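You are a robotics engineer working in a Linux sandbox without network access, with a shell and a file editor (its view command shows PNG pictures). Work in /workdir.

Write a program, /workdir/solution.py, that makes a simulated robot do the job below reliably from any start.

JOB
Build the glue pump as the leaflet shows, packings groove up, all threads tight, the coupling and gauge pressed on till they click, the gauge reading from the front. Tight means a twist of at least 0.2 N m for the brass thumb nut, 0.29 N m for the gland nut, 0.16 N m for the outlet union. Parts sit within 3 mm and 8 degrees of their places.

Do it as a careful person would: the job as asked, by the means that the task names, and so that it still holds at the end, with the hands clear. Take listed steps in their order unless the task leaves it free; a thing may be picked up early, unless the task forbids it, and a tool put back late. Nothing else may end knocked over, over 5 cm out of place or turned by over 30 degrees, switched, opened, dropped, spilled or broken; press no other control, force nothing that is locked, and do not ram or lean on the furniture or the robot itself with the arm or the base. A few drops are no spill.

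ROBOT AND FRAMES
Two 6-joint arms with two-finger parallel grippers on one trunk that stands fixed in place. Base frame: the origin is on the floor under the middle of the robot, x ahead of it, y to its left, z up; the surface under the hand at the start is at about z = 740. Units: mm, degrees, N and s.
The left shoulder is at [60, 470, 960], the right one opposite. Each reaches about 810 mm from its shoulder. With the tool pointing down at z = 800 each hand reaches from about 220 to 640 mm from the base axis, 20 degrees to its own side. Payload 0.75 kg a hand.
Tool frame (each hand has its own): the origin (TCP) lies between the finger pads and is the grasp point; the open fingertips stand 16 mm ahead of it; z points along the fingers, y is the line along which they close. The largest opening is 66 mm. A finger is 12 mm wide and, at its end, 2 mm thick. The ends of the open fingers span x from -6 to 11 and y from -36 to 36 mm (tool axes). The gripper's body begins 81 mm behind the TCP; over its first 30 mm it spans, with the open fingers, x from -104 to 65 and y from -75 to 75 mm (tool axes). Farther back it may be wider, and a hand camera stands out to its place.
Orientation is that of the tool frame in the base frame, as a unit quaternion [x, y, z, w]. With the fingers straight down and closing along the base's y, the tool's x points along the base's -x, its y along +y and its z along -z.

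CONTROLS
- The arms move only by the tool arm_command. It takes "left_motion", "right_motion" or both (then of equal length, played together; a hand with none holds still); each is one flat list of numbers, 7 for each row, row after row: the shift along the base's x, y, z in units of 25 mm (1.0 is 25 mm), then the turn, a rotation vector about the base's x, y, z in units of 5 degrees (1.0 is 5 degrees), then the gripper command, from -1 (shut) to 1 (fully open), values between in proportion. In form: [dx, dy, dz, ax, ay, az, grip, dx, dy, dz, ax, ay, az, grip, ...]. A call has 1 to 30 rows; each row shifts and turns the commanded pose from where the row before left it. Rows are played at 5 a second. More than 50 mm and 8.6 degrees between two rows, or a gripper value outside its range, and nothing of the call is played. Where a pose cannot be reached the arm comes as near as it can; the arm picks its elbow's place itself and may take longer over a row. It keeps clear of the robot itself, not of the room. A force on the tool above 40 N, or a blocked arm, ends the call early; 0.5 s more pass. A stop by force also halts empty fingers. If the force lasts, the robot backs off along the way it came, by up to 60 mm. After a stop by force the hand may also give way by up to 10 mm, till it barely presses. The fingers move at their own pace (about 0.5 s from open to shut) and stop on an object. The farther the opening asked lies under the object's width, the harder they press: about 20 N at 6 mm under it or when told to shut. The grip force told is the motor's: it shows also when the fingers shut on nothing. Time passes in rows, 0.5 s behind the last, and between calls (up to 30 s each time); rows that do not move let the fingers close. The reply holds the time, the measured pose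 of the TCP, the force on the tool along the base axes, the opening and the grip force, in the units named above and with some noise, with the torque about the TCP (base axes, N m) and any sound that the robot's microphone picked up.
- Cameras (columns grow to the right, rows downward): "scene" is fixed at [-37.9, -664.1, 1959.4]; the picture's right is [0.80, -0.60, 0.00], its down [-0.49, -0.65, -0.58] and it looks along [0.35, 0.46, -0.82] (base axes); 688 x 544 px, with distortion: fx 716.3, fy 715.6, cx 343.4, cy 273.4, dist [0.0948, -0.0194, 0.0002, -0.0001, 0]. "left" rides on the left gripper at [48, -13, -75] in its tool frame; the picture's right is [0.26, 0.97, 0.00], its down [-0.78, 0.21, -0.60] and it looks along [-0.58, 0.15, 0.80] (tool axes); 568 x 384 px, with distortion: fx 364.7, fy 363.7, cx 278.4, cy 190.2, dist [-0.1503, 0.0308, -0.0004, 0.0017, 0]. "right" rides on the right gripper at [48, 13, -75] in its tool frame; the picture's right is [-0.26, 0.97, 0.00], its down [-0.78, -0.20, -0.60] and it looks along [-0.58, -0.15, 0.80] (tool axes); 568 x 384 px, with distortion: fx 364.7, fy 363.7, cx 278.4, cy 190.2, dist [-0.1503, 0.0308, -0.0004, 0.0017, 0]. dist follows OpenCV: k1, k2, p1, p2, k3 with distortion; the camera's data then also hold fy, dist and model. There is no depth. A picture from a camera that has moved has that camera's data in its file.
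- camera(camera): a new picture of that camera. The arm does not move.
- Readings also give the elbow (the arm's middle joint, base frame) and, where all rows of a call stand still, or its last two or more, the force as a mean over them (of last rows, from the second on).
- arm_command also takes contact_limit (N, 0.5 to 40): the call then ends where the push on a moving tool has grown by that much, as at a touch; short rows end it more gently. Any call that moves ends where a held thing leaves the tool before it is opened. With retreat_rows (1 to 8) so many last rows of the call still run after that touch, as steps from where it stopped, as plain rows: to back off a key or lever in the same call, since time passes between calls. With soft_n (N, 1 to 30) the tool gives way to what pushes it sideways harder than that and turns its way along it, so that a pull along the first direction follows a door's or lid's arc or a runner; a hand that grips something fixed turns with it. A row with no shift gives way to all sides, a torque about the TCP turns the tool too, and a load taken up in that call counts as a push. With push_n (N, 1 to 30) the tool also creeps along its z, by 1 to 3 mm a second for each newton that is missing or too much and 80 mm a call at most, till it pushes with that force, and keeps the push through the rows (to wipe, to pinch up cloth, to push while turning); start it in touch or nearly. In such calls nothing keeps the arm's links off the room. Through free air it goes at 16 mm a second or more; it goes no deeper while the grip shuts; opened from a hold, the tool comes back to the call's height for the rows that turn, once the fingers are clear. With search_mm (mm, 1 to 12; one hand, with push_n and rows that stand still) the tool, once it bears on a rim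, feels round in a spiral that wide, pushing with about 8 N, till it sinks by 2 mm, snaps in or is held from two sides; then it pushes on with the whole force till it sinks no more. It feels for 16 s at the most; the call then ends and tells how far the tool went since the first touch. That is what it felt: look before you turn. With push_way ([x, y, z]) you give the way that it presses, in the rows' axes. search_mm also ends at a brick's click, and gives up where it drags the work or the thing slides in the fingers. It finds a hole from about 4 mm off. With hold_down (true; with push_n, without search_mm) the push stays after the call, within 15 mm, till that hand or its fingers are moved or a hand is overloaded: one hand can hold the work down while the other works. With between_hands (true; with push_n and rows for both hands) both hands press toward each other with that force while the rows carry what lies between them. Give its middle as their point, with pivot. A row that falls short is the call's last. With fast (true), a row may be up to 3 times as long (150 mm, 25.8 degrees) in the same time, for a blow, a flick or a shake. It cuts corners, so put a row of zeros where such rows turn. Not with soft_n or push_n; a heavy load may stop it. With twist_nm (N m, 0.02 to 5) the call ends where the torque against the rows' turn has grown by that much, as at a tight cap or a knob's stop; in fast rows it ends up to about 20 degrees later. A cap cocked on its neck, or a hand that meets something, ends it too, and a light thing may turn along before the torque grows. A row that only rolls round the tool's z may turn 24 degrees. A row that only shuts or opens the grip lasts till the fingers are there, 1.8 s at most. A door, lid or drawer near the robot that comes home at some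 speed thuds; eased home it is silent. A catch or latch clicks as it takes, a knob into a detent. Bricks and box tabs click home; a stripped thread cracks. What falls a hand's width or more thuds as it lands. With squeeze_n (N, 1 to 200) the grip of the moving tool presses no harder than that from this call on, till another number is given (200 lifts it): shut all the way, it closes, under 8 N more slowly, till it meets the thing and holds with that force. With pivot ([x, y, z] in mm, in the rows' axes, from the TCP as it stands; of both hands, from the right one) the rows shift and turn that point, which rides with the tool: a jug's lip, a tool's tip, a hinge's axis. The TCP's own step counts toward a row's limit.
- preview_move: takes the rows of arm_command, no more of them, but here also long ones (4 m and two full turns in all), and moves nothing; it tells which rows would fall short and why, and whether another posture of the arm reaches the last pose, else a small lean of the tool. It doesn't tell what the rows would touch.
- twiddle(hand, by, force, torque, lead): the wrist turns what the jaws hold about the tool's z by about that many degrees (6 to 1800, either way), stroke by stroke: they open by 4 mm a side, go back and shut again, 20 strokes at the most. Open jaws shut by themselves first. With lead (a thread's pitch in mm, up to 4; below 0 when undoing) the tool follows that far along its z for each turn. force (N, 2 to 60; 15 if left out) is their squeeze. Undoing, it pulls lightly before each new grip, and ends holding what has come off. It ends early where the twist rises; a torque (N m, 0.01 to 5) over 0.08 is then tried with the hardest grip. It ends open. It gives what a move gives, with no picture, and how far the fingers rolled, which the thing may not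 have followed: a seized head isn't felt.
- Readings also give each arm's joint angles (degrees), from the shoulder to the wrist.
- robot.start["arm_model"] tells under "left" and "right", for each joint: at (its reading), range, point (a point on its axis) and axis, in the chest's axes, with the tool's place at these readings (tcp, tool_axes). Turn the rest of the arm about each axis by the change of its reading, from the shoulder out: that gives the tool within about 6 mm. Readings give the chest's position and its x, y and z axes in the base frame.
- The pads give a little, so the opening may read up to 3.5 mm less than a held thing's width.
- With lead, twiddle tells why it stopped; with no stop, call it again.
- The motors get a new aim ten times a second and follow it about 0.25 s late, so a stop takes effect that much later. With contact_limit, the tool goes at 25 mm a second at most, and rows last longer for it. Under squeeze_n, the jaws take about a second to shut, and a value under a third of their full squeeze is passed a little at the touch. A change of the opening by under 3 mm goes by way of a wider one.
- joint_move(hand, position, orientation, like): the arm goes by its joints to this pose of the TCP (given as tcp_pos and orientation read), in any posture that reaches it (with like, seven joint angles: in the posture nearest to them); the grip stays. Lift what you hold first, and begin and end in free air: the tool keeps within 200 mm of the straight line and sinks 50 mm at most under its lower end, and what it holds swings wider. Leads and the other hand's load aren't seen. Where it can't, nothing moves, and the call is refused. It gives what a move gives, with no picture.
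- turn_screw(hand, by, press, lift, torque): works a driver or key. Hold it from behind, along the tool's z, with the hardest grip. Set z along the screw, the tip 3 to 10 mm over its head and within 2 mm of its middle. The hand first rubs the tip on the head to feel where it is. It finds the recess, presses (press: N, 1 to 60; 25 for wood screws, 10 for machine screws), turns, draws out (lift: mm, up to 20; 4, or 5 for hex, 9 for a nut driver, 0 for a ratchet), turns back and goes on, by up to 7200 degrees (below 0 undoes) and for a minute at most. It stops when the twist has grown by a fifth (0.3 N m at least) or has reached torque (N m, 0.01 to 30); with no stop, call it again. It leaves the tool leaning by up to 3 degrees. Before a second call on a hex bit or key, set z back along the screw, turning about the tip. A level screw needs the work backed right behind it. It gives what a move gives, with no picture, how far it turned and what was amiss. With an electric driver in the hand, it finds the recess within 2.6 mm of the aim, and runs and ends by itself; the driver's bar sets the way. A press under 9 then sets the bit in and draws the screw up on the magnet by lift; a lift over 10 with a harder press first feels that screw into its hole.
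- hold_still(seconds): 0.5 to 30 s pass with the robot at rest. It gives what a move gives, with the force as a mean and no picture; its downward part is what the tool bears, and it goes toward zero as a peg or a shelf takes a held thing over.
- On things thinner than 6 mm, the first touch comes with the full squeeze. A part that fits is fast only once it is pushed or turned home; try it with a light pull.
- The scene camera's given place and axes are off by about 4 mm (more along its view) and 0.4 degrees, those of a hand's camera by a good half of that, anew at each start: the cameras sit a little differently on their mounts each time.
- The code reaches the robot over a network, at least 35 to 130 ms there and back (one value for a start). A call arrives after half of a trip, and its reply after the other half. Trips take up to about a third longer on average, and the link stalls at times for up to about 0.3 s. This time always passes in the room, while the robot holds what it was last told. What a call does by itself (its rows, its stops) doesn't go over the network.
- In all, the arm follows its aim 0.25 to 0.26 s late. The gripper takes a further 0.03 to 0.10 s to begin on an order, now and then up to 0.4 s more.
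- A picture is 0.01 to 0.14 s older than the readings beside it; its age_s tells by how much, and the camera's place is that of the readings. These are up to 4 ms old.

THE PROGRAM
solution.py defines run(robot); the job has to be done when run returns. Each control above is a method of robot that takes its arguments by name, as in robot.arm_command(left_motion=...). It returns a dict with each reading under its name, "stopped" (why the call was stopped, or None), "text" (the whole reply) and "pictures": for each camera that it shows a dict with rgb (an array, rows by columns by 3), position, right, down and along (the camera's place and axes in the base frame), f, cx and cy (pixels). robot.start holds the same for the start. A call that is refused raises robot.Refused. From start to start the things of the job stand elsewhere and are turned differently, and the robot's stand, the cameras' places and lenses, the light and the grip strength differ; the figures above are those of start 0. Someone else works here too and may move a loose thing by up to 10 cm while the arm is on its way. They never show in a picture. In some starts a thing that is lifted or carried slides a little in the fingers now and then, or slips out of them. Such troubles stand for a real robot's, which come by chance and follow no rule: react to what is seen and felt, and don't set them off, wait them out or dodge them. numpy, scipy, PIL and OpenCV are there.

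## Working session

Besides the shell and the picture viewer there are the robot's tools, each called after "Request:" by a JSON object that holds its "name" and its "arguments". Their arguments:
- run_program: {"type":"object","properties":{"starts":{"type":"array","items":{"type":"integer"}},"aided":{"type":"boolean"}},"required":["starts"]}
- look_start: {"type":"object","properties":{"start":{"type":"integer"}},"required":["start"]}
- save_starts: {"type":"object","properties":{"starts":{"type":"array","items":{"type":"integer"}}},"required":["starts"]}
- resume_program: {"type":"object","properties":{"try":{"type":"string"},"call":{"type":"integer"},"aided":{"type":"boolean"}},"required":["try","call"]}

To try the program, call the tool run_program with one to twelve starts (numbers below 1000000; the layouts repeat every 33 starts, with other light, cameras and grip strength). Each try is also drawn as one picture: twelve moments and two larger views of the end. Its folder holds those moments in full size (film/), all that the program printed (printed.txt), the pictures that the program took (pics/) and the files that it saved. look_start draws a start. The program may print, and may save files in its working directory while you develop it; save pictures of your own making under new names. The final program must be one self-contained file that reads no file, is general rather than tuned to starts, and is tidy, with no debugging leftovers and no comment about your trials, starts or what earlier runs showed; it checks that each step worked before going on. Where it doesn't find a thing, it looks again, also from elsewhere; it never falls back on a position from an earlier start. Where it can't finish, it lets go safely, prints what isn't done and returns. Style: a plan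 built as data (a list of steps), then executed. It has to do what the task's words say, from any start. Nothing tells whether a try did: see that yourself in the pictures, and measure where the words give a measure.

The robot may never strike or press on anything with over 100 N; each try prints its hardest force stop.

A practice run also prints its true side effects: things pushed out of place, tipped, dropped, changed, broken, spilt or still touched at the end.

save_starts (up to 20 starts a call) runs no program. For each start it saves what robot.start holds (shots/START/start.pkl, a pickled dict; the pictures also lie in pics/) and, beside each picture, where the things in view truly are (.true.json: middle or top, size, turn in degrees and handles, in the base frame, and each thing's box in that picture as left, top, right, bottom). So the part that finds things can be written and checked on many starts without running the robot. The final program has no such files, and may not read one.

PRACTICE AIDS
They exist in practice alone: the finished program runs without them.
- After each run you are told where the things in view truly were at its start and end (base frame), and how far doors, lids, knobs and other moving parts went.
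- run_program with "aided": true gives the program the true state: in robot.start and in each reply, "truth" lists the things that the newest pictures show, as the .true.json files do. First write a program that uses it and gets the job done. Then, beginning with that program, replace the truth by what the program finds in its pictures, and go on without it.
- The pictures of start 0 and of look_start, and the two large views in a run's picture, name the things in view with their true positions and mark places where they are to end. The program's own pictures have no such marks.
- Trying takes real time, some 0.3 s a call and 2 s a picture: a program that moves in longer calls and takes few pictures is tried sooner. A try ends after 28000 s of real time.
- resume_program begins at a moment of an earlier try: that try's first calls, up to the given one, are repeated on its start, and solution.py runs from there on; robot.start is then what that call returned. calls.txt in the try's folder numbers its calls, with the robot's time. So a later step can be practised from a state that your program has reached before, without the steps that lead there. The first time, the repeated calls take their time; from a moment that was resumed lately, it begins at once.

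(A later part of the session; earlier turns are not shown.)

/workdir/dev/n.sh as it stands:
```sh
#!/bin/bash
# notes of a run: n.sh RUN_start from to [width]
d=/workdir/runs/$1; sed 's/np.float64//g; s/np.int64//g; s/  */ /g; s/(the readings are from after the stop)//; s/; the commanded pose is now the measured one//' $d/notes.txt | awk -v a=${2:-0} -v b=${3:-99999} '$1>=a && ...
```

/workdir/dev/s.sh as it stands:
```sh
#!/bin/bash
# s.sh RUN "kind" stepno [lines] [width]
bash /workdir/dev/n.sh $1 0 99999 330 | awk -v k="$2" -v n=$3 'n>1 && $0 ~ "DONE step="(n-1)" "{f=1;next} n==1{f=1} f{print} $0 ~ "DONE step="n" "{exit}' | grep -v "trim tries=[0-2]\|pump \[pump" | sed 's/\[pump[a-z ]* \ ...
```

Request:
{"name": "run_program", "arguments": {"starts": [1045,1046,1047,1048,1049,1050,1051,1052,1053,1054,1055,1056]}}

```text
start 1045: the program ran to its end; ended at 2214 s after 1183 calls; force stops 0; side effects: none; picture: runs/046_start1045/film.png
truly, at the start (base frame, mm): pump foot middle [435.0, 108.0, 800.0], turned -97.0 degrees; ceramic valve seat middle [272.0, 86.0, 748.0], turned 48.0 degrees; large steel ball middle [302.0, 169.0, 749.0], turned -24.0 degrees; brass ball cage middle [331.0, 508.0, 757.0], turned 60.0 degrees; pump cylinder middle [392.0, 296.0, 778.0], turned -106.0 degrees; orange gasket middle [543.0, 541.0, 744.0], turned 72.0 degrees; pump piston middle [343.0, 411.0, 790.0], turned 176.0 degrees; top casting middle [507.0, 388.0, 761.0], turned -11.0 degrees; support ring middle [534.0, -244.0, 744.0], turned -142.0 degrees; blue packing middle [520.0, -85.0, 744.0], turned 152.0 degrees; white packing middle [479.0, -155.0, 744.0], turned -78.0 degrees; blue packing middle [316.0, -180.0, 744.0], turned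 -96.0 degrees; small steel ball middle [537.0, 194.0, 747.0], turned -29.0 degrees; brass thumb nut middle [319.0, -23.0, 747.0], turned -75.0 degrees; brass thumb nut middle [311.0, -232.0, 747.0], turned -72.0 degrees; brass thumb nut middle [588.0, 101.0, 747.0], turned -25.0 degrees
truly, at the end (base frame, mm): pump foot middle [434.0, 108.0, 800.0], turned -98.0 degrees; pump cylinder middle [421.0, 109.0, 798.0], turned -173.0 degrees; orange gasket middle [421.0, 109.0, 826.0], turned 19.0 degrees; top casting middle [436.0, 107.0, 851.0], turned -99.0 degrees; brass thumb nut middle [399.0, 163.0, 854.0], turned -69.0 degrees; brass thumb nut middle [385.0, 64.0, 854.0], turned -67.0 degrees; brass thumb nut middle [479.0, 101.0, 854.0], turned -97.0 degrees; gland nut middle [421.0, 110.0, 874.0], turned -180.0 degrees; red rod coupling middle [421.0, 109.0, 904.0], turned -150.0 degrees; outlet union middle [418.0, 12.0, 783.0], turned 41.0 degrees; pressure gauge middle [444.0, 204.0, 781.0], turned -96.0 degrees; ball holder middle [317.0, 305.0, 746.0], turned -90.0 degrees
The pump is built.

start 1046: the program ran to its end; ended at 2019 s after 1052 calls; force stops 0; side effects: none; picture: runs/046_start1046/film.png
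truly, at the start (base frame, mm): pump foot middle [372.0, 23.0, 800.0], turned -86.0 degrees; ceramic valve seat middle [241.0, 339.0, 748.0], turned -85.0 degrees; large steel ball middle [234.0, 402.0, 749.0], turned -85.0 degrees; brass ball cage middle [249.0, 134.0, 757.0], turned 3.0 degrees; pump cylinder middle [441.0, 198.0, 778.0], turned 79.0 degrees; orange gasket middle [405.0, 331.0, 744.0], turned 173.0 degrees; pump piston middle [312.0, 389.0, 790.0], turned 123.0 degrees; top casting middle [584.0, 383.0, 761.0], turned -140.0 degrees; support ring middle [407.0, -202.0, 744.0], turned -104.0 degrees; blue packing middle [423.0, -138.0, 744.0], turned 28.0 degrees; blue packing middle [278.0, -285.0, 744.0], turned -128.0 degrees; small steel ball middle [326.0, 250.0, 747.0], turned -2.0 degrees; brass thumb nut middle [264.0, -83.0, 747.0], turned -75.0 degrees; brass thumb nut middle [231.0, -136.0, 747.0], turned -128.0 degrees; brass thumb nut middle [467.0, -414.0, 747.0], turned 173.0 degrees; gland nut middle [212.0, 24.0, 751.0], turned 53.0 degrees
truly, at the end (base frame, mm): pump foot middle [372.0, 22.0, 800.0], turned -86.0 degrees; pump cylinder middle [358.0, 21.0, 798.0], turned 58.0 degrees; orange gasket middle [358.0, 22.0, 826.0], turned 103.0 degrees; top casting middle [352.0, 9.0, 851.0], turned 154.0 degrees; brass thumb nut middle [417.0, 25.0, 854.0], turned -57.0 degrees; brass thumb nut middle [327.0, 70.0, 854.0], turned 89.0 degrees; brass thumb nut middle [333.0, -30.0, 854.0], turned -157.0 degrees; gland nut middle [359.0, 22.0, 874.0], turned -179.0 degrees; red rod coupling middle [358.0, 21.0, 904.0], turned 50.0 degrees; outlet union middle [375.0, -75.0, 783.0], turned 159.0 degrees; pressure gauge middle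 [362.0, 119.0, 781.0], turned -88.0 degrees; ball holder middle [267.0, 255.0, 746.0], turned -90.0 degrees
The pump is built.

start 1047: the program ran to its end; ended at 2743 s after 1639 calls; force stops 0; side effects: none; picture: runs/046_start1047/film.png
truly, at the start (base frame, mm): pump foot middle [512.0, 101.0, 800.0], turned -87.0 degrees; ceramic valve seat middle [299.0, 283.0, 748.0], turned 103.0 degrees; large steel ball middle [328.0, 27.0, 749.0], turned 100.0 degrees; brass ball cage middle [316.0, 482.0, 757.0], turned 124.0 degrees; pump cylinder middle [478.0, 319.0, 778.0], turned 160.0 degrees; orange gasket middle [472.0, 448.0, 744.0], turned -59.0 degrees; pump piston middle [310.0, 165.0, 790.0], turned 69.0 degrees; top casting middle [598.0, 344.0, 761.0], turned 91.0 degrees; support ring middle [377.0, -140.0, 744.0], turned 34.0 degrees; blue packing middle [455.0, -213.0, 744.0], turned -94.0 degrees; white packing middle [358.0, -293.0, 744.0], turned -118.0 degrees; blue packing middle [337.0, -224.0, 744.0], turned -60.0 degrees; small steel ball middle [364.0, 174.0, 747.0], turned 171.0 degrees; brass thumb nut middle [332.0, -426.0, 747.0], turned -69.0 degrees; brass thumb nut middle [358.0, 72.0, 747.0], turned 95.0 degrees; brass thumb nut middle [555.0, -120.0, 747.0], turned 168.0 degrees
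truly, at the end (base frame, mm): pump foot middle [512.0, 101.0, 800.0], turned -87.0 degrees; pump cylinder middle [499.0, 101.0, 798.0], turned 142.0 degrees; orange gasket middle [499.0, 101.0, 826.0], turned -137.0 degrees; top casting middle [491.0, 114.0, 851.0], turned 33.0 degrees; brass thumb nut middle [472.0, 49.0, 854.0], turned -101.0 degrees; brass thumb nut middle [556.0, 103.0, 854.0], turned 2.0 degrees; brass thumb nut middle [467.0, 149.0, 854.0], turned -100.0 degrees; gland nut middle [499.0, 101.0, 874.0], turned -19.0 degrees; red rod coupling middle [499.0, 101.0, 904.0], turned -84.0 degrees; outlet union middle [513.0, 4.0, 783.0], turned 168.0 degrees; pressure gauge middle [504.0, 198.0, 781.0], turned -87.0 degrees; ball holder middle [367.0, 255.0, 746.0], turned -90.0 degrees
The pump is built.

start 1048: the program ran to its end; ended at 2053 s after 1145 calls; force stops 0; side effects: none; picture: runs/046_start1048/film.png
truly, at the start (base frame, mm): pump foot middle [454.0, 168.0, 800.0], turned 68.0 degrees; ceramic valve seat middle [523.0, 511.0, 748.0], turned -47.0 degrees; large steel ball middle [280.0, 157.0, 749.0], turned 164.0 degrees; brass ball cage middle [562.0, 575.0, 757.0], turned -156.0 degrees; pump cylinder middle [283.0, 252.0, 778.0], turned 96.0 degrees; orange gasket middle [344.0, 559.0, 744.0], turned -29.0 degrees; pump piston middle [466.0, 710.0, 790.0], turned 131.0 degrees; top casting middle [513.0, 393.0, 761.0], turned 14.0 degrees; support ring middle [323.0, -111.0, 744.0], turned 155.0 degrees; blue packing middle [389.0, -111.0, 744.0], turned -118.0 degrees; small steel ball middle [404.0, 484.0, 747.0], turned -86.0 degrees; brass thumb nut middle [456.0, -105.0, 747.0],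 turned -75.0 degrees; brass thumb nut middle [331.0, -55.0, 747.0], turned 12.0 degrees; brass thumb nut middle [352.0, -235.0, 747.0], turned -23.0 degrees; gland nut middle [464.0, -22.0, 751.0], turned -97.0 degrees; red rod coupling middle [251.0, -116.0, 753.0], turned -51.0 degrees
truly, at the end (base frame, mm): pump foot middle [454.0, 168.0, 800.0], turned 68.0 degrees; pump cylinder middle [466.0, 163.0, 798.0], turned 102.0 degrees; orange gasket middle [465.0, 163.0, 826.0], turned -79.0 degrees; top casting middle [477.0, 172.0, 851.0], turned -52.0 degrees; brass thumb nut middle [474.0, 106.0, 854.0], turned -65.0 degrees; brass thumb nut middle [412.0, 184.0, 854.0], turned 21.0 degrees; brass thumb nut middle [511.0, 199.0, 854.0], turned -128.0 degrees; gland nut middle [465.0, 163.0, 874.0], turned -75.0 degrees; red rod coupling middle [466.0, 163.0, 904.0], turned 62.0 degrees; pressure gauge middle [421.0, 77.0, 781.0], turned 69.0 degrees; ball holder middle [317.0, 405.0, 746.0], turned -90.0 degrees
The pump is built.

start 1049: the program ran to its end; ended at 2573 s after 1458 calls; force stops 0; side effects: none; picture: runs/046_start1049/film.png
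truly, at the start (base frame, mm): pump foot middle [474.0, 110.0, 800.0], turned -74.0 degrees; ceramic valve seat middle [295.0, 131.0, 748.0], turned 2.0 degrees; large steel ball middle [352.0, 405.0, 749.0], turned 161.0 degrees; brass ball cage middle [341.0, 463.0, 757.0], turned -115.0 degrees; pump cylinder middle [421.0, 301.0, 778.0], turned -90.0 degrees; orange gasket middle [435.0, 416.0, 744.0], turned -19.0 degrees; pump piston middle [249.0, 509.0, 790.0], turned 168.0 degrees; top casting middle [610.0, 377.0, 761.0], turned 47.0 degrees; support ring middle [469.0, -262.0, 744.0], turned -57.0 degrees; blue packing middle [417.0, -55.0, 744.0], turned -10.0 degrees; white packing middle [330.0, -287.0, 744.0], turned -32.0 degrees; blue packing middle [372.0, -149.0, 744.0], turned -107.0 degrees; small steel ball middle [353.0, 159.0, 747.0], turned -178.0 degrees; brass thumb nut middle [273.0, -297.0, 747.0], turned -41.0 degrees; brass thumb nut middle [345.0, 102.0, 747.0], turned 177.0 degrees; gland nut middle [259.0, -224.0, 751.0], turned 85.0 degrees
truly, at the end (base frame, mm): pump foot middle [473.0, 110.0, 800.0], turned -74.0 degrees; pump cylinder middle [460.0, 106.0, 798.0], turned -112.0 degrees; orange gasket middle [459.0, 106.0, 826.0], turned -128.0 degrees; top casting middle [450.0, 117.0, 851.0], turned 46.0 degrees; brass thumb nut middle [446.0, 51.0, 854.0], turned -25.0 degrees; brass thumb nut middle [516.0, 123.0, 854.0], turned 49.0 degrees; brass thumb nut middle [419.0, 147.0, 854.0], turned 91.0 degrees; gland nut middle [461.0, 107.0, 874.0], turned 94.0 degrees; red rod coupling middle [460.0, 107.0, 904.0], turned 131.0 degrees; outlet union middle [497.0, 16.0, 783.0], turned 7.0 degrees; pressure gauge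 middle [444.0, 203.0, 781.0], turned -74.0 degrees; ball holder middle [317.0, 305.0, 746.0], turned -90.0 degrees
The pump is built.

start 1050: the program ran to its end; ended at 2492 s after 1317 calls; force stops 1, the hardest at 40 N; side effects: none; picture: runs/046_start1050/film.png
truly, at the start (base frame, mm): pump foot middle [373.0, 111.0, 800.0], turned -91.0 degrees; ceramic valve seat middle [337.0, 287.0, 748.0], turned 47.0 degrees; large steel ball middle [342.0, 580.0, 749.0], turned 180.0 degrees; brass ball cage middle [219.0, 450.0, 757.0], turned -104.0 degrees; pump cylinder middle [493.0, 54.0, 778.0], turned 93.0 degrees; orange gasket middle [566.0, 468.0, 744.0], turned 9.0 degrees; pump piston middle [366.0, 417.0, 790.0], turned -65.0 degrees; top casting middle [494.0, 339.0, 761.0], turned -60.0 degrees; support ring middle [531.0, -101.0, 744.0], turned 96.0 degrees; blue packing middle [350.0, -140.0, 744.0], turned -2.0 degrees; white packing middle [386.0, -199.0, 744.0], turned -148.0 degrees; blue packing middle [238.0, -98.0, 744.0], turned -117.0 degrees; small steel ball middle [226.0, 368.0, 755.0], turned 52.0 degrees; brass thumb nut middle [247.0, -46.0, 747.0], turned -133.0 degrees; brass thumb nut middle [235.0, 46.0, 747.0], turned 63.0 degrees; brass thumb nut middle [330.0, -386.0, 747.0], turned 156.0 degrees
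truly, at the end (base frame, mm): pump foot middle [372.0, 112.0, 800.0], turned -91.0 degrees; pump cylinder middle [359.0, 112.0, 798.0], turned 86.0 degrees; orange gasket middle [359.0, 112.0, 826.0], turned -41.0 degrees; top casting middle [374.0, 112.0, 851.0], turned -92.0 degrees; brass thumb nut middle [332.0, 163.0, 854.0], turned 136.0 degrees; brass thumb nut middle [417.0, 111.0, 854.0], turned -177.0 degrees; brass thumb nut middle [329.0, 63.0, 854.0], turned 64.0 degrees; gland nut middle [360.0, 112.0, 874.0], turned 116.0 degrees; red rod coupling middle [359.0, 112.0, 904.0], turned -8.0 degrees; outlet union middle [367.0, 15.0, 783.0], turned 110.0 degrees; pressure gauge middle [372.0, 209.0, 781.0], turned -93.0 degrees; ball holder middle [228.0, 321.0, 746.0], turned -111.0 degrees
thumb nut: the left fingers are shut on nothing
small ball: the left arm was stopped: stopped in row 3 (left hand): the force on the tool passed its limit at 40 N (the readings are from after the stop); the commanded pose is now the measured one
small ball: the right fingers are shut on nothing
small ball: the fingers did not close on the small ball
small ball: the right fingers are shut on nothing
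The pump is built.

start 1051: the program ran to its end; ended at 2575 s after 1454 calls; force stops 0; side effects: none; picture: runs/046_start1051/film.png
truly, at the start (base frame, mm): pump foot middle [468.0, 16.0, 800.0], turned -86.0 degrees; ceramic valve seat middle [307.0, 364.0, 748.0], turned -44.0 degrees; large steel ball middle [442.0, 202.0, 749.0], turned 113.0 degrees; brass ball cage middle [416.0, 441.0, 757.0], turned -77.0 degrees; pump cylinder middle [520.0, 202.0, 778.0], turned -47.0 degrees; orange gasket middle [472.0, 293.0, 744.0], turned -61.0 degrees; pump piston middle [336.0, 494.0, 790.0], turned 50.0 degrees; top casting middle [642.0, 357.0, 761.0], turned 5.0 degrees; support ring middle [665.0, -246.0, 744.0], turned -45.0 degrees; blue packing middle [456.0, -163.0, 744.0], turned -98.0 degrees; white packing middle [319.0, -200.0, 744.0], turned -122.0 degrees; blue packing middle [426.0, -249.0, 744.0], turned -98.0 degrees; small steel ball middle [541.0, 376.0, 747.0], turned 7.0 degrees; brass thumb nut middle [298.0, -149.0, 747.0], turned 171.0 degrees; brass thumb nut middle [579.0, 23.0, 747.0], turned 14.0 degrees; brass thumb nut middle [374.0, -144.0, 747.0], turned 135.0 degrees
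truly, at the end (base frame, mm): pump foot middle [467.0, 16.0, 800.0], turned -87.0 degrees; pump cylinder middle [454.0, 14.0, 798.0], turned -62.0 degrees; orange gasket middle [454.0, 15.0, 826.0], turned 133.0 degrees; top casting middle [469.0, 15.0, 851.0], turned -87.0 degrees; brass thumb nut middle [428.0, -37.0, 854.0], turned 104.0 degrees; brass thumb nut middle [512.0, 18.0, 854.0], turned 3.0 degrees; brass thumb nut middle [422.0, 63.0, 854.0], turned 26.0 degrees; gland nut middle [454.0, 14.0, 874.0], turned 40.0 degrees; red rod coupling middle [454.0, 14.0, 904.0], turned 68.0 degrees; outlet union middle [470.0, -81.0, 783.0], turned 92.0 degrees; pressure gauge middle [459.0, 112.0, 781.0], turned -87.0 degrees; ball holder middle [367.0, 255.0, 746.0], turned -90.0 degrees
coupling: it sits too high
The pump is built.

start 1052: the program ran to its end; ended at 2290 s after 1239 calls; force stops 0; side effects: none; picture: runs/046_start1052/film.png
truly, at the start (base frame, mm): pump foot middle [414.0, 76.0, 800.0], turned 20.0 degrees; ceramic valve seat middle [297.0, 577.0, 748.0], turned -47.0 degrees; large steel ball middle [405.0, 280.0, 749.0], turned 17.0 degrees; brass ball cage middle [267.0, 491.0, 757.0], turned -172.0 degrees; pump cylinder middle [486.0, 251.0, 778.0], turned -7.0 degrees; orange gasket middle [380.0, 431.0, 744.0], turned -18.0 degrees; pump piston middle [246.0, 327.0, 790.0], turned 10.0 degrees; top casting middle [493.0, 396.0, 761.0], turned -1.0 degrees; support ring middle [348.0, -165.0, 744.0], turned -34.0 degrees; blue packing middle [411.0, -52.0, 744.0], turned 94.0 degrees; white packing middle [297.0, -211.0, 744.0], turned -75.0 degrees; blue packing middle [359.0, -228.0, 744.0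], turned 62.0 degrees; small steel ball middle [258.0, 210.0, 747.0], turned -38.0 degrees; brass thumb nut middle [306.0, -110.0, 747.0], turned 160.0 degrees; brass thumb nut middle [286.0, -367.0, 747.0], turned -95.0 degrees; brass thumb nut middle [244.0, 40.0, 747.0], turned -82.0 degrees
truly, at the end (base frame, mm): pump foot middle [414.0, 77.0, 800.0], turned 20.0 degrees; pump cylinder middle [419.0, 64.0, 798.0], turned -37.0 degrees; orange gasket middle [420.0, 64.0, 826.0], turned -139.0 degrees; top casting middle [433.0, 62.0, 851.0], turned -99.0 degrees; brass thumb nut middle [381.0, 20.0, 854.0], turned 170.0 degrees; brass thumb nut middle [476.0, 54.0, 854.0], turned -41.0 degrees; brass thumb nut middle [399.0, 119.0, 854.0], turned -159.0 degrees; gland nut middle [419.0, 64.0, 874.0], turned -98.0 degrees; red rod coupling middle [419.0, 65.0, 903.0], turned 176.0 degrees; outlet union middle [506.0, 107.0, 783.0], turned 10.0 degrees; pressure gauge middle [324.0, 41.0, 781.0], turned 21.0 degrees; ball holder middle [317.0, 305.0, 746.0], turned -90.0 degrees
top casting: the left fingers are shut on nothing
The pump is built.

start 1053: the program ran to its end; ended at 2630 s after 1428 calls; force stops 0; side effects: none; picture: runs/046_start1053/film.png
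truly, at the start (base frame, mm): pump foot middle [448.0, 75.0, 800.0], turned 18.0 degrees; ceramic valve seat middle [414.0, 399.0, 748.0], turned -19.0 degrees; large steel ball middle [315.0, 429.0, 749.0], turned 155.0 degrees; brass ball cage middle [578.0, 567.0, 757.0], turned -49.0 degrees; pump cylinder middle [448.0, 225.0, 778.0], turned 113.0 degrees; orange gasket middle [474.0, 545.0, 744.0], turned 70.0 degrees; pump piston middle [587.0, 225.0, 790.0], turned 55.0 degrees; top casting middle [554.0, 411.0, 761.0], turned -51.0 degrees; support ring middle [400.0, -364.0, 744.0], turned 8.0 degrees; blue packing middle [459.0, -138.0, 744.0], turned 99.0 degrees; blue packing middle [323.0, -166.0, 744.0], turned -100.0 degrees; small steel ball middle [568.0, 280.0, 747.0], turned 102.0 degrees; brass thumb nut middle [375.0, -110.0, 747.0], turned -118.0 degrees; brass thumb nut middle [383.0, -179.0, 747.0], turned 130.0 degrees; brass thumb nut middle [513.0, -66.0, 747.0], turned -51.0 degrees; gland nut middle [555.0, -173.0, 751.0], turned 43.0 degrees
truly, at the end (base frame, mm): pump foot middle [448.0, 75.0, 800.0], turned 18.0 degrees; pump cylinder middle [452.0, 62.0, 798.0], turned 101.0 degrees; top casting middle [466.0, 59.0, 851.0], turned -102.0 degrees; brass thumb nut middle [413.0, 20.0, 854.0], turned -158.0 degrees; brass thumb nut middle [509.0, 50.0, 854.0], turned 160.0 degrees; brass thumb nut middle [434.0, 118.0, 854.0], turned 15.0 degrees; gland nut middle [452.0, 62.0, 874.0], turned 112.0 degrees; red rod coupling middle [452.0, 62.0, 904.0], turned -9.0 degrees; outlet union middle [541.0, 101.0, 783.0], turned 68.0 degrees; pressure gauge middle [357.0, 43.0, 781.0], turned 15.0 degrees; ball holder middle [367.0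, 305.0, 746.0], turned -90.0 degrees
The pump is built.

start 1054: the program ran to its end; ended at 2612 s after 1460 calls; force stops 0; side effects: none; picture: runs/046_start1054/film.png
truly, at the start (base frame, mm): pump foot middle [482.0, 14.0, 800.0], turned -90.0 degrees; ceramic valve seat middle [470.0, 520.0, 748.0], turned -94.0 degrees; large steel ball middle [381.0, 337.0, 749.0], turned -146.0 degrees; brass ball cage middle [323.0, 415.0, 757.0], turned 20.0 degrees; pump cylinder middle [569.0, 211.0, 778.0], turned -97.0 degrees; orange gasket middle [435.0, 231.0, 744.0], turned -99.0 degrees; pump piston middle [473.0, 398.0, 790.0], turned -160.0 degrees; top casting middle [626.0, 373.0, 761.0], turned 69.0 degrees; support ring middle [376.0, -168.0, 744.0], turned -45.0 degrees; blue packing middle [355.0, -116.0, 744.0], turned -60.0 degrees; white packing middle [473.0, -191.0, 744.0], turned -66.0 degrees; blue packing middle [487.0, -272.0, 744.0], turned -103.0 degrees; small steel ball middle [373.0, 431.0, 747.0], turned -36.0 degrees; brass thumb nut middle [294.0, -298.0, 747.0], turned 22.0 degrees; brass thumb nut middle [368.0, -12.0, 747.0], turned 86.0 degrees; brass thumb nut middle [602.0, -138.0, 747.0], turned -165.0 degrees
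truly, at the end (base frame, mm): pump foot middle [481.0, 15.0, 800.0], turned -90.0 degrees; top casting middle [460.0, 27.0, 851.0], turned 29.0 degrees; brass thumb nut middle [526.0, 15.0, 854.0], turned 37.0 degrees; brass thumb nut middle [439.0, 65.0, 854.0], turned 161.0 degrees; gland nut middle [467.0, 15.0, 874.0], turned 79.0 degrees; red rod coupling middle [467.0, 14.0, 903.0], turned 32.0 degrees; pressure gauge middle [478.0, 112.0, 781.0], turned -90.0 degrees; ball holder middle [367.0, 255.0, 746.0], turned -90.0 degrees
gauge: the left arm was stopped: stopped in row 5 (left hand): the held thing left the tool; the commanded pose is now the measured one
The pump is built.

start 1055: the program ran to its end; ended at 686 s after 341 calls; force stops 0; side effects: none; picture: runs/046_start1055/film.png
truly, at the start (base frame, mm): pump foot middle [444.0, 149.0, 800.0], turned -100.0 degrees; ceramic valve seat middle [273.0, 529.0, 748.0], turned -12.0 degrees; large steel ball middle [239.0, 250.0, 749.0], turned -55.0 degrees; brass ball cage middle [476.0, 622.0, 757.0], turned -111.0 degrees; pump cylinder middle [401.0, 392.0, 778.0], turned -122.0 degrees; orange gasket middle [300.0, 196.0, 744.0], turned 91.0 degrees; pump piston middle [346.0, 525.0, 790.0], turned -78.0 degrees; top casting middle [622.0, 457.0, 761.0], turned -19.0 degrees; support ring middle [321.0, 103.0, 744.0], turned -128.0 degrees; blue packing middle [329.0, -42.0, 744.0], turned -85.0 degrees; white packing middle [456.0, -216.0, 744.0], turned -115.0 degrees; blue packing middle [476.0, -126.0, 744.0], turned -127.0 degrees; small steel ball middle [425.0, 524.0, 747.0], turned -124.0 degrees; brass thumb nut middle [642.0, -120.0, 747.0],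 turned 86.0 degrees; brass thumb nut middle [551.0, -37.0, 747.0], turned -67.0 degrees; brass thumb nut middle [267.0, 97.0, 747.0], turned -128.0 degrees
truly, at the end (base frame, mm): pump foot middle [444.0, 149.0, 800.0], turned -100.0 degrees; pump cylinder middle [432.0, 150.0, 798.0], turned -154.0 degrees; orange gasket middle [431.0, 150.0, 826.0], turned 92.0 degrees; pump piston middle [432.0, 151.0, 852.0], turned -135.0 degrees; top casting middle [427.0, 165.0, 851.0], turned 20.0 degrees; support ring middle [321.0, 103.0, 744.0], turned -128.0 degrees; blue packing middle [329.0, -42.0, 744.0], turned -85.0 degrees; white packing middle [456.0, -216.0, 744.0], turned -115.0 degrees; blue packing middle [476.0, -126.0, 744.0], turned -127.0 degrees; small steel ball middle [425.0, 524.0, 747.0], turned -124.0 degrees; brass thumb nut middle [642.0, -120.0, 747.0], turned 86.0 degrees; brass thumb nut middle [551.0, -37.0, 747.0], turned -67.0 degrees; brass thumb nut middle [267.0, 97.0, 747.0], turned -128.0 degrees; gland nut middle [376.0, -275.0, 751.0], turned 1.0 degrees; red rod coupling middle [261.0, -101.0, 753.0], turned -92.0 degrees; outlet union middle [583.0, -259.0, 762.0], turned 49.0 degrees
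top casting: it did not go right down
top casting: the left arm was stopped: stopped in row 5 (left hand): the held thing left the tool; the commanded pose is now the measured one
Stopping: the top casting was not found. Not done: top casting, thumb nut, thumb nut, thumb nut, support ring, blue packing, white packing, blue packing, gland nut, coupling, small ball, outlet union, gauge

start 1056: the program ran to its end; ended at 2322 s after 1236 calls; force stops 0; side effects: none; picture: runs/046_start1056/film.png
truly, at the start (base frame, mm): pump foot middle [428.0, 12.0, 800.0], turned 23.0 degrees; ceramic valve seat middle [567.0, 199.0, 748.0], turned 9.0 degrees; large steel ball middle [553.0, 151.0, 749.0], turned -56.0 degrees; brass ball cage middle [337.0, 387.0, 757.0], turned -148.0 degrees; pump cylinder middle [493.0, 243.0, 778.0], turned 50.0 degrees; orange gasket middle [502.0, 483.0, 744.0], turned -143.0 degrees; pump piston middle [466.0, 368.0, 790.0], turned 157.0 degrees; top casting middle [653.0, 418.0, 761.0], turned -122.0 degrees; support ring middle [632.0, -246.0, 744.0], turned 74.0 degrees; blue packing middle [416.0, -178.0, 744.0], turned 115.0 degrees; white packing middle [364.0, -339.0, 744.0], turned -74.0 degrees; blue packing middle [533.0, -244.0, 744.0], turned -68.0 degrees; small steel ball middle [429.0, 270.0, 747.0], turned 73.0 degrees; brass thumb nut middle [533.0, -144.0, 747.0], turned -81.0 degrees; brass thumb nut middle [343.0, -168.0, 747.0], turned -141.0 degrees; brass thumb nut middle [601.0, -442.0, 747.0], turned -83.0 degrees
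truly, at the end (base frame, mm): pump foot middle [425.0, 16.0, 800.0], turned 26.0 degrees; pump cylinder middle [431.0, 5.0, 798.0], turned 32.0 degrees; orange gasket middle [430.0, 5.0, 826.0], turned 18.0 degrees; top casting middle [422.0, -7.0, 851.0], turned 145.0 degrees; brass thumb nut middle [398.0, -44.0, 854.0], turned -85.0 degrees; brass thumb nut middle [406.0, 57.0, 854.0], turned 81.0 degrees; brass thumb nut middle [489.0, 0.0, 854.0], turned -89.0 degrees; gland nut middle [431.0, 5.0, 874.0], turned -71.0 degrees; red rod coupling middle [431.0, 5.0, 904.0], turned -31.0 degrees; outlet union middle [514.0, 55.0, 783.0], turned -129.0 degrees; pressure gauge middle [339.0, -29.0, 781.0], turned 26.0 degrees; ball holder middle [367.0, 255.0, 746.0], turned -90.0 degrees
The pump is built.
```

```bash
cd /workdir; bash dev/n.sh 046_start1055 225 345 260 | grep -v "trim\|descend" | head -80
```

```text
229 hover d=[ 0.0 -0.0 2.2] F=[-8.4 5.6 -0.6] op=34.80
230 sunk d=[ 0.8 -0.4 -5.3] F=[ 0.4 -1.0 5.0] op=34.80
232 wiggled d=[ -0.7 1.0 -14.2] F=[-7.2 6.1 -1.9] op=34.80
236 hover d=[ 0.4 -0.4 2.0] F=[-6.7 6.9 0.1] op=34.80
237 sunk d=[ 1.4 -1.0 -1.3] F=[-7.7 7.3 5.8] op=34.80
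239 wiggled d=[-0.5 -2.5 -2.6] F=[-5.8 4.3 4.4] op=34.60
241 wiggled d=[ 0.0 -2.7 -3.1] F=[ 1.3 -3.4 7.5] op=34.50
243 wiggled d=[-1.8 -3.3 -5.7] F=[-4.8 1.3 4.5] op=34.50
245 wiggled d=[ -1.6 0.2 -13.2] F=[-9.4 5.2 -0.9] op=34.50
246 down d=[-0.5 -1.5 7.3] F=[11.0 -9.8 1.1] op=34.50
247 push d=[-0.6 -1.7 6.6] F=[-7.7 5.2 8.8] op=34.50
249 wiggled d=[-0.9 -1.4 4.3] F=[-4.6 1.1 5.7] op=34.50
250 TROUBLE why=it did not go right down
255 held [top casting [467.8 129.7 930.8] s0.65 v0.44] moved=[-5.8 0.3 -1.4] tilt=[-0.5 3.4 -1.0] #35
255 pump [pump foot [430.2 153.4 740.2] s0.64 v0.45] [top casting [467.8 129.7 930.8] s0.00 v0.00] whole=0.64 local=[-0.0 0.1 0.0] moved=[-0.5 1.3 0.3] yaw=-0.96 #36
267 hover d=[-0.2 -0.4 0.6] F=[-4.5 3.6 1.2] op=34.50
268 sunk d=[ 0.8 -0.1 -6.6] F=[-6.2 6.0 0.1] op=34.50
272 hover d=[ 0.7 -0.3 1.3] F=[-4.1 4.0 1.7] op=34.50
273 sunk d=[ 1.3 -0.7 -1.3] F=[-8.7 7.5 6.3] op=34.50
275 wiggled d=[ 0.5 -0.1 -2.6] F=[ 3.8 -3.2 9.5] op=34.50
277 wiggled d=[ 0.8 1.1 -5.1] F=[ 1.5 -1.6 7.1] op=34.50
279 wiggled d=[ -3.5 -2.0 -12.4] F=[-1.5 0.5 0.9] op=33.30
280 TROUBLE why=the left arm was stopped: stopped in row 5 (left hand): the held thing left the tool
285 refind [pump foot [430.1 153.4 740.0] s0.47 v1.00] moved=[-0.1 0.0 -0.2] yaw=-0.05 #37
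287 search [top casting [424.7 113.5 760.0] s0.20 v0.58] [top casting [443.8 189.1 760.0] s0.15 v0.68] [top casting [399.7 125.6 760.0] s0.17 v0.65] [top casting [564.4 139.0 740.0] s0.15 v0.78] [top casting [556.3 106.8 740.0] s0.16 v0.94] ev=[-24, -45, -38, 
289 search [top casting [441.4 188.7 760.0] s0.15 v0.89] [top casting [467.2 146.7 760.0] s0.17 v0.58] [top casting [494.9 251.5 760.0] s0.12 v0.85] [top casting [400.5 203.6 760.0] s0.12 v0.65] ev=[-58, -32, -67, -52] #39
291 search [top casting [468.8 189.3 760.0] s0.29 v0.45] [top casting [515.2 183.5 760.0] s0.19 v0.58] [top casting [421.2 259.7 760.0] s0.12 v0.86] [top casting [474.8 250.1 760.0] s0.12 v0.75] [top casting [577.9 179.6 740.0] s0.23 v0.93] ev=[-1, -22, -55, -
293 search [top casting [481.9 53.7 760.0] s0.18 v0.84] [top casting [550.3 173.9 740.0] s0.17 v0.89] [top casting [404.9 127.0 760.0] s0.22 v0.69] [top casting [504.3 156.4 760.0] s0.12 v0.65] [top casting [432.3 97.2 760.0] s0.20 v0.62] ev=[-26, -32, -19, -3
296 search [top casting [653.8 331.0 740.0] s0.24 v0.52] [top casting [413.7 114.2 760.0] s0.20 v0.67] [top casting [430.5 192.3 760.0] s0.19 v0.60] [top casting [507.3 140.4 760.0] s0.15 v0.79] ev=[-8, -29, -29, -50] #42
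298 search [top casting [658.0 -65.0 740.0] s0.31 v0.80] ev=[1] #43
300 search [top casting [447.0 111.2 760.0] s0.27 v0.58] [top casting [493.9 244.3 760.0] s0.13 v0.86] [top casting [547.1 127.0 740.0] s0.11 v0.46] ev=[-8, -60, -31] #44
302 search [top casting [408.9 118.8 760.0] s0.22 v0.64] ev=[-18] #45
304 search [top casting [454.5 205.0 760.0] s0.19 v0.54] [top casting [491.7 173.9 760.0] s0.28 v0.53] [top casting [395.9 108.7 760.0] s0.18 v0.81] ev=[-19, -3, -38] #46
306 search ev=[] #47
308 search ev=[] #48
310 search ev=[] #49
313 search ev=[] #50
315 search ev=[] #51
317 search ev=[] #52
321 search [top casting [466.9 90.4 760.0] s0.18 v0.85] ev=[-31] #53
323 search [top casting [434.8 109.6 760.0] s0.33 v0.46] [top casting [ 378.2 -251.4 740.0] s0.12 v0.65] ev=[4, -44] #54
325 search [top casting [414.5 107.7 760.0] s0.24 v0.55] ev=[-9] #55
327 search ev=[] #56
329 search ev=[] #57
331 search ev=[] #58
333 search ev=[] #59
335 search ev=[] #60
338 search ev=[] #61
340 search ev=[] #62
```

View /workdir/runs/046_start1055/film.png

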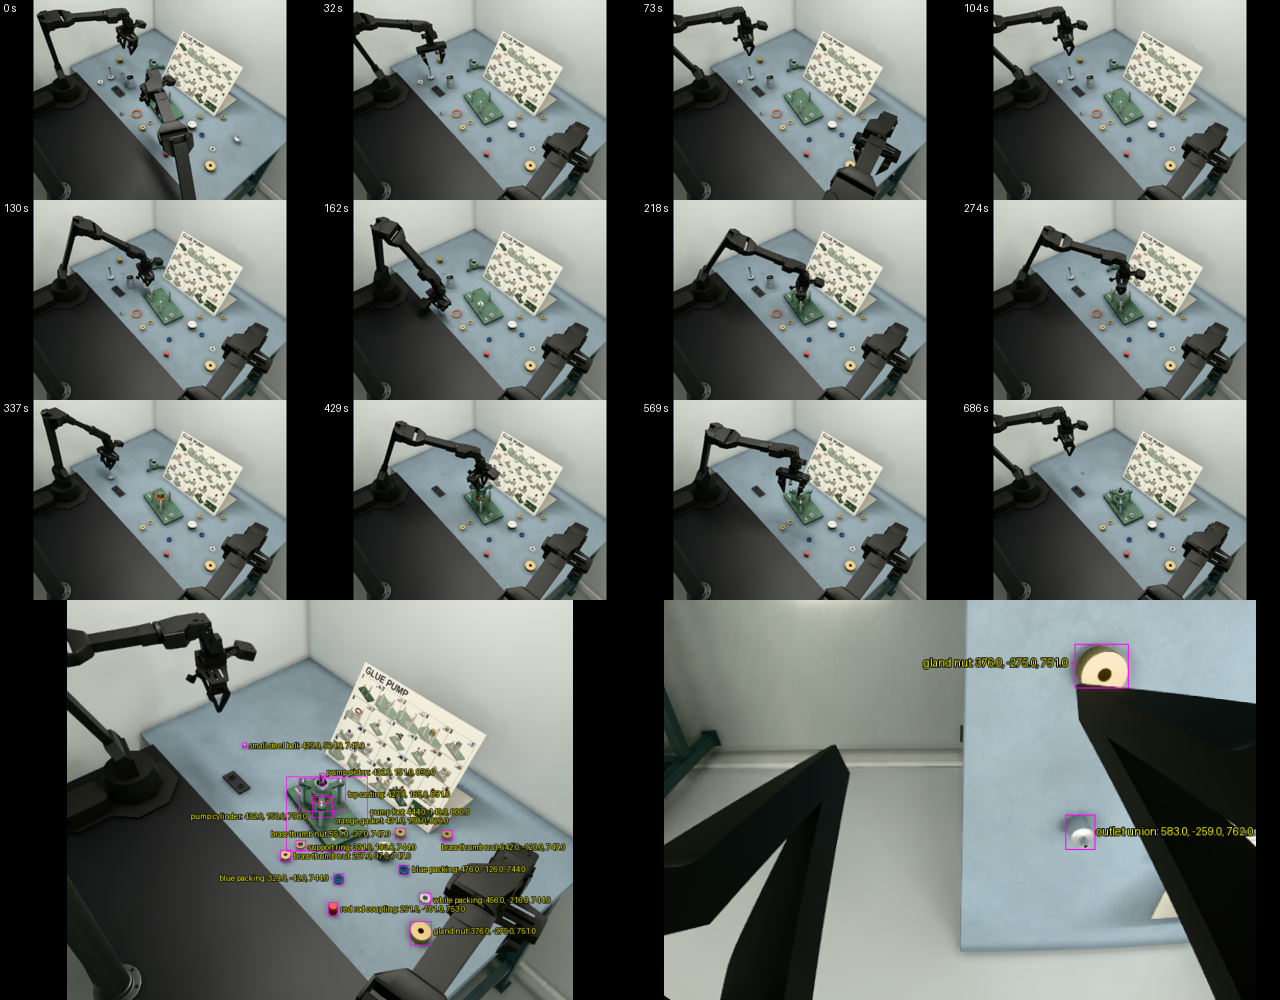

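```bash
cd /workdir; sed -n 278,286p runs/046_start1055/replies.txt | cut -c1-330; grep -n "^2[78][0-9] " runs/046_start1055/follow.txt | cut -c1-260; echo; bash dev/n.sh 046_start1055 205 229 230 | grep -v "trim\|descend"
```

```text
278 arm_command {} t=529.9 left joints allow a turn about the tool's z of: [260.0, -80.0]
279 arm_command {} t=535.3 left joints allow a turn about the tool's z of: [260.0, -80.0]
280 arm_command {} t=537.2 left joints allow a turn about the tool's z of: [260.0, -80.0] | stopped in row 5 (left hand): the held thing left the tool; the commanded pose is now the measured one
281 arm_command {} t=538.1 left joints allow a turn about the tool's z of: [260.0, -80.0]
282 arm_command {} t=539.9 left joints allow a turn about the tool's z of: [260.0, -80.0]
283 joint_move {'hand': 'left', 'position': [418.00123538219486, 127.20268347959791, 911.9572200758445], 'like': [47.5, 28.8, 0.0, 81.0, -10.0, 67.0, 90.6], 'orientation': [-0.33771699004325595, 0.9364903620771736, -0.013615687329789804, 0.09352886950682716]} t=540.8 
284 arm_command {} t=547.3 left joints allow a turn about the tool's z of: [90.0, -250.0]
285 camera {'camera': 'left'} t=None 
286 arm_command {} t=552.0 left joints allow a turn about the tool's z of: [170.0, -170.0]
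94:282 l n5 want=0.00,-1.13,-1.14,0.18,2.23,-0.45 daim=0.00,-3.98,-1.71,0.49,2.24,-0.70 got=-0.17,-2.25,-1.59,0.57,2.13,-0.70 lead=0.13,-1.73,-0.12,-0.16,0.11,-0.00 sag=0.04,-1.66,-0.27,-0.01,-0.17,-0.03 fr=0.13,1.20,0.31,0.25,0.18,0.22 q=47.39,28.78,81.01,-10
95:284 l n27 want=-14.80,-3.73,-11.77,-1.82,20.86,-166.56 daim=-14.93,-4.92,-11.45,-1.87,20.95,-166.78 got=-14.71,-4.19,-11.53,-2.17,20.62,-166.60 lead=-0.19,-2.38,-0.20,0.08,0.24,-0.21 sag=0.01,-1.54,-0.32,0.06,-0.10,-0.01 fr=0.16,1.11,0.27,0.21,0.23,0.21 q=3
96:286 l n13 want=10.08,-3.51,7.95,12.12,5.35,76.89 daim=10.43,-3.68,8.11,12.30,4.78,77.29 got=10.06,-3.55,7.52,12.38,5.64,76.80 lead=0.19,-2.51,0.39,0.01,-0.62,0.29 sag=0.01,-1.53,-0.24,-0.02,-0.16,0.01 fr=0.16,1.11,0.32,0.13,0.28,0.22 q=42.75,21.01,77.02,0.3
97:288 l n13 want=-7.58,1.49,-3.75,-12.05,-6.89,-76.64 daim=-7.92,3.52,-4.70,-12.22,-6.72,-77.14 got=-7.66,1.25,-3.63,-11.98,-7.15,-76.60 lead=-0.08,-0.24,-0.68,-0.23,-0.19,-0.26 sag=0.03,-1.48,-0.27,-0.04,-0.12,-0.00 fr=0.15,1.16,0.35,0.14,0.25,0.23 q=35.09,2

206 pump [pump foot [430.5 152.5 739.7] s0.61 v0.63] [piston [430.2 152.8 801.2] s0.00 v0.00] whole=0.62 local=[ 0.1 -0.2 0.1] moved=[ 0.3 -0.3 0.0] yaw=0.13 #30
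206 inspect [piston [430.6 151.7 804.0] s0.79 v0.64] [pump foot [430.5 152.5 739.7] s0.00 v0.00] d=[ 0.2 -0.8 2.7] tilt=0.25 yaw=0.00 all=0.71@1 0.79@2 0.76@3 0.64@5 0.51@11 truth= #31
206 DONE step=6 clock=373.20
206 plan kind=top casting arm=left lean=8 cost=5.87 relay=None
208 pick [top casting [614.9 445.7 740.0] s0.67 v1.00] moved=[ 0.2 -0.2 -0.0] yaw=-18.59 tilt=0.00 truth= #32
218 grip opening=34.80 force=33.10 miss=[ 0.1 -0.3 0.3]
221 held [top casting [392.7 136.1 928.1] s0.71 v0.41] moved=[-1.6 0.3 -0.6] tilt=[ 0.2 -0.4 0.0] #33
221 pump [pump foot [430.6 152.0 739.9] s0.64 v0.30] [top casting [392.7 136.1 928.1] s0.00 v0.00] whole=0.64 local=[ 0.0 -0.0 0.0] moved=[ 0.1 -0.5 0.2] yaw=0.76 #34
229 hover d=[ 0.0 -0.0 2.2] F=[-8.4 5.6 -0.6] op=34.80
```

```bash
cd /workdir; n=$(grep -n "TROUBLE" runs/046_start1050/notes.txt | cut -c1-120); echo "$n"; bash dev/s.sh 046_start1050 x 17 90 220 | grep -v "trim"
```

```text
167:413 TROUBLE  why=the left fingers are shut on nothing
411:1043 TROUBLE  why=the left arm was stopped: stopped in row 3 (left hand): the force on the tool passed its limit at 
423:1075 TROUBLE  why=the right fingers are shut on nothing
429:1091 TROUBLE  why=the fingers did not close on the small ball
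435:1105 TROUBLE  why=the right fingers are shut on nothing
1037 plan kind=small ball arm=left lean=-12 cost=118.78 relay=None
1039 pick s0.45 v1.00 moved=[-1.4 0.3 0.0] yaw=-0.00 tilt=0.00 truth= #109
1043 TROUBLE why=the left arm was stopped: stopped in row 3 (left hand): the force on the tool passed its limit at 40 N 
1048 refind Ps0.53 moved=[-0.1 0.2 -0.5] yaw=0.01 #110
1048 plan kind=small ball arm=left lean=43 cost=143.20 relay=[350.0 -70.0 740.0]
1050 pick s0.63 v1.00 moved=[ 2.7 -2.3 8.0] yaw=-0.01 tilt=0.00 truth= #111
1055 descend tries=2 owed=0.04 miss=[-0.1 -0.3 -0.3]
1056 grip opening=12.20 force=24.80 miss=[-0.1 -0.3 -0.3]
1064 descend tries=4 owed=6.33 miss=[ 0.3 -0.2 1.2]
1066 plan kind=small ball arm=right lean=15 cost=8.91 relay=None
1071 pick s0.60 v1.00 moved=[-0.5 -3.0 8.0] yaw=-0.04 tilt=0.00 truth= #112
1074 descend tries=1 owed=-2.17 miss=[-1.5 -2.2 -0.7]
1075 TROUBLE why=the right fingers are shut on nothing
1081 refind Ps0.51 moved=[-0.1 -0.1 -0.0] yaw=0.05 #113
1081 plan kind=small ball arm=right lean=-12 cost=16.31 relay=None
1084 pick s0.56 v1.00 moved=[ 4.6 3.3 -0.0] yaw=-0.06 tilt=0.00 truth= #114
1090 descend tries=3 owed=0.84 miss=[-1.5 -0.7 -1.5]
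1091 TROUBLE why=the fingers did not close on the small ball
1096 refind Ps0.52 moved=[ 0.0 -0.2 0.0] yaw=-0.03 #115
1096 plan kind=small ball arm=right lean=22 cost=25.95 relay=None
1100 pick s0.56 v1.00 moved=[ 7.0 6.2 -0.0] yaw=-0.02 tilt=0.00 truth= #116
1104 descend tries=2 owed=-1.33 miss=[ 0.0 0.3 -0.6]
1105 TROUBLE why=the right fingers are shut on nothing
1111 refind Ps0.52 moved=[-0.0 0.0 -0.0] yaw=-0.02 #117
1111 plan kind=small ball arm=right lean=-12 cost=31.92 relay=None
1114 pick s0.29 v1.00 moved=[-0.8 11.9 -0.0] yaw=-0.02 tilt=0.00 truth= #118
1117 search s0.50 v1.00 [small ball [434.9 105.0 740.0] s0.19 v1.00] [small ball [358.3 -47.8 740.0] s0.50 v1.00] ev=[6, -3, 6] #119
1117 plan kind=small ball arm=right lean=-12 cost=31.20 relay=None
1119 pick s0.53 v1.00 moved=[ 0.3 -1.8 -0.0] yaw=-0.08 tilt=0.00 truth= #120
1121 descend tries=1 owed=-1.28 miss=[-0.4 -1.3 0.4]
1122 grip opening=12.20 force=25.00 miss=[-0.4 -1.3 0.4]
1137 descend tries=2 owed=4.25 miss=[0.3 0.1 0.2]
1137 laid d=[0.3 0.1 0.2] F=[ -8.3 -12.5 4.2] op=12.20
1144 inspect s0.55 v1.00 Ps0.00 d=[-0.1 0.2 2.1] tilt=0.39 yaw=-0.02 = #123
1144 DONE step=17 clock=2175.70
```

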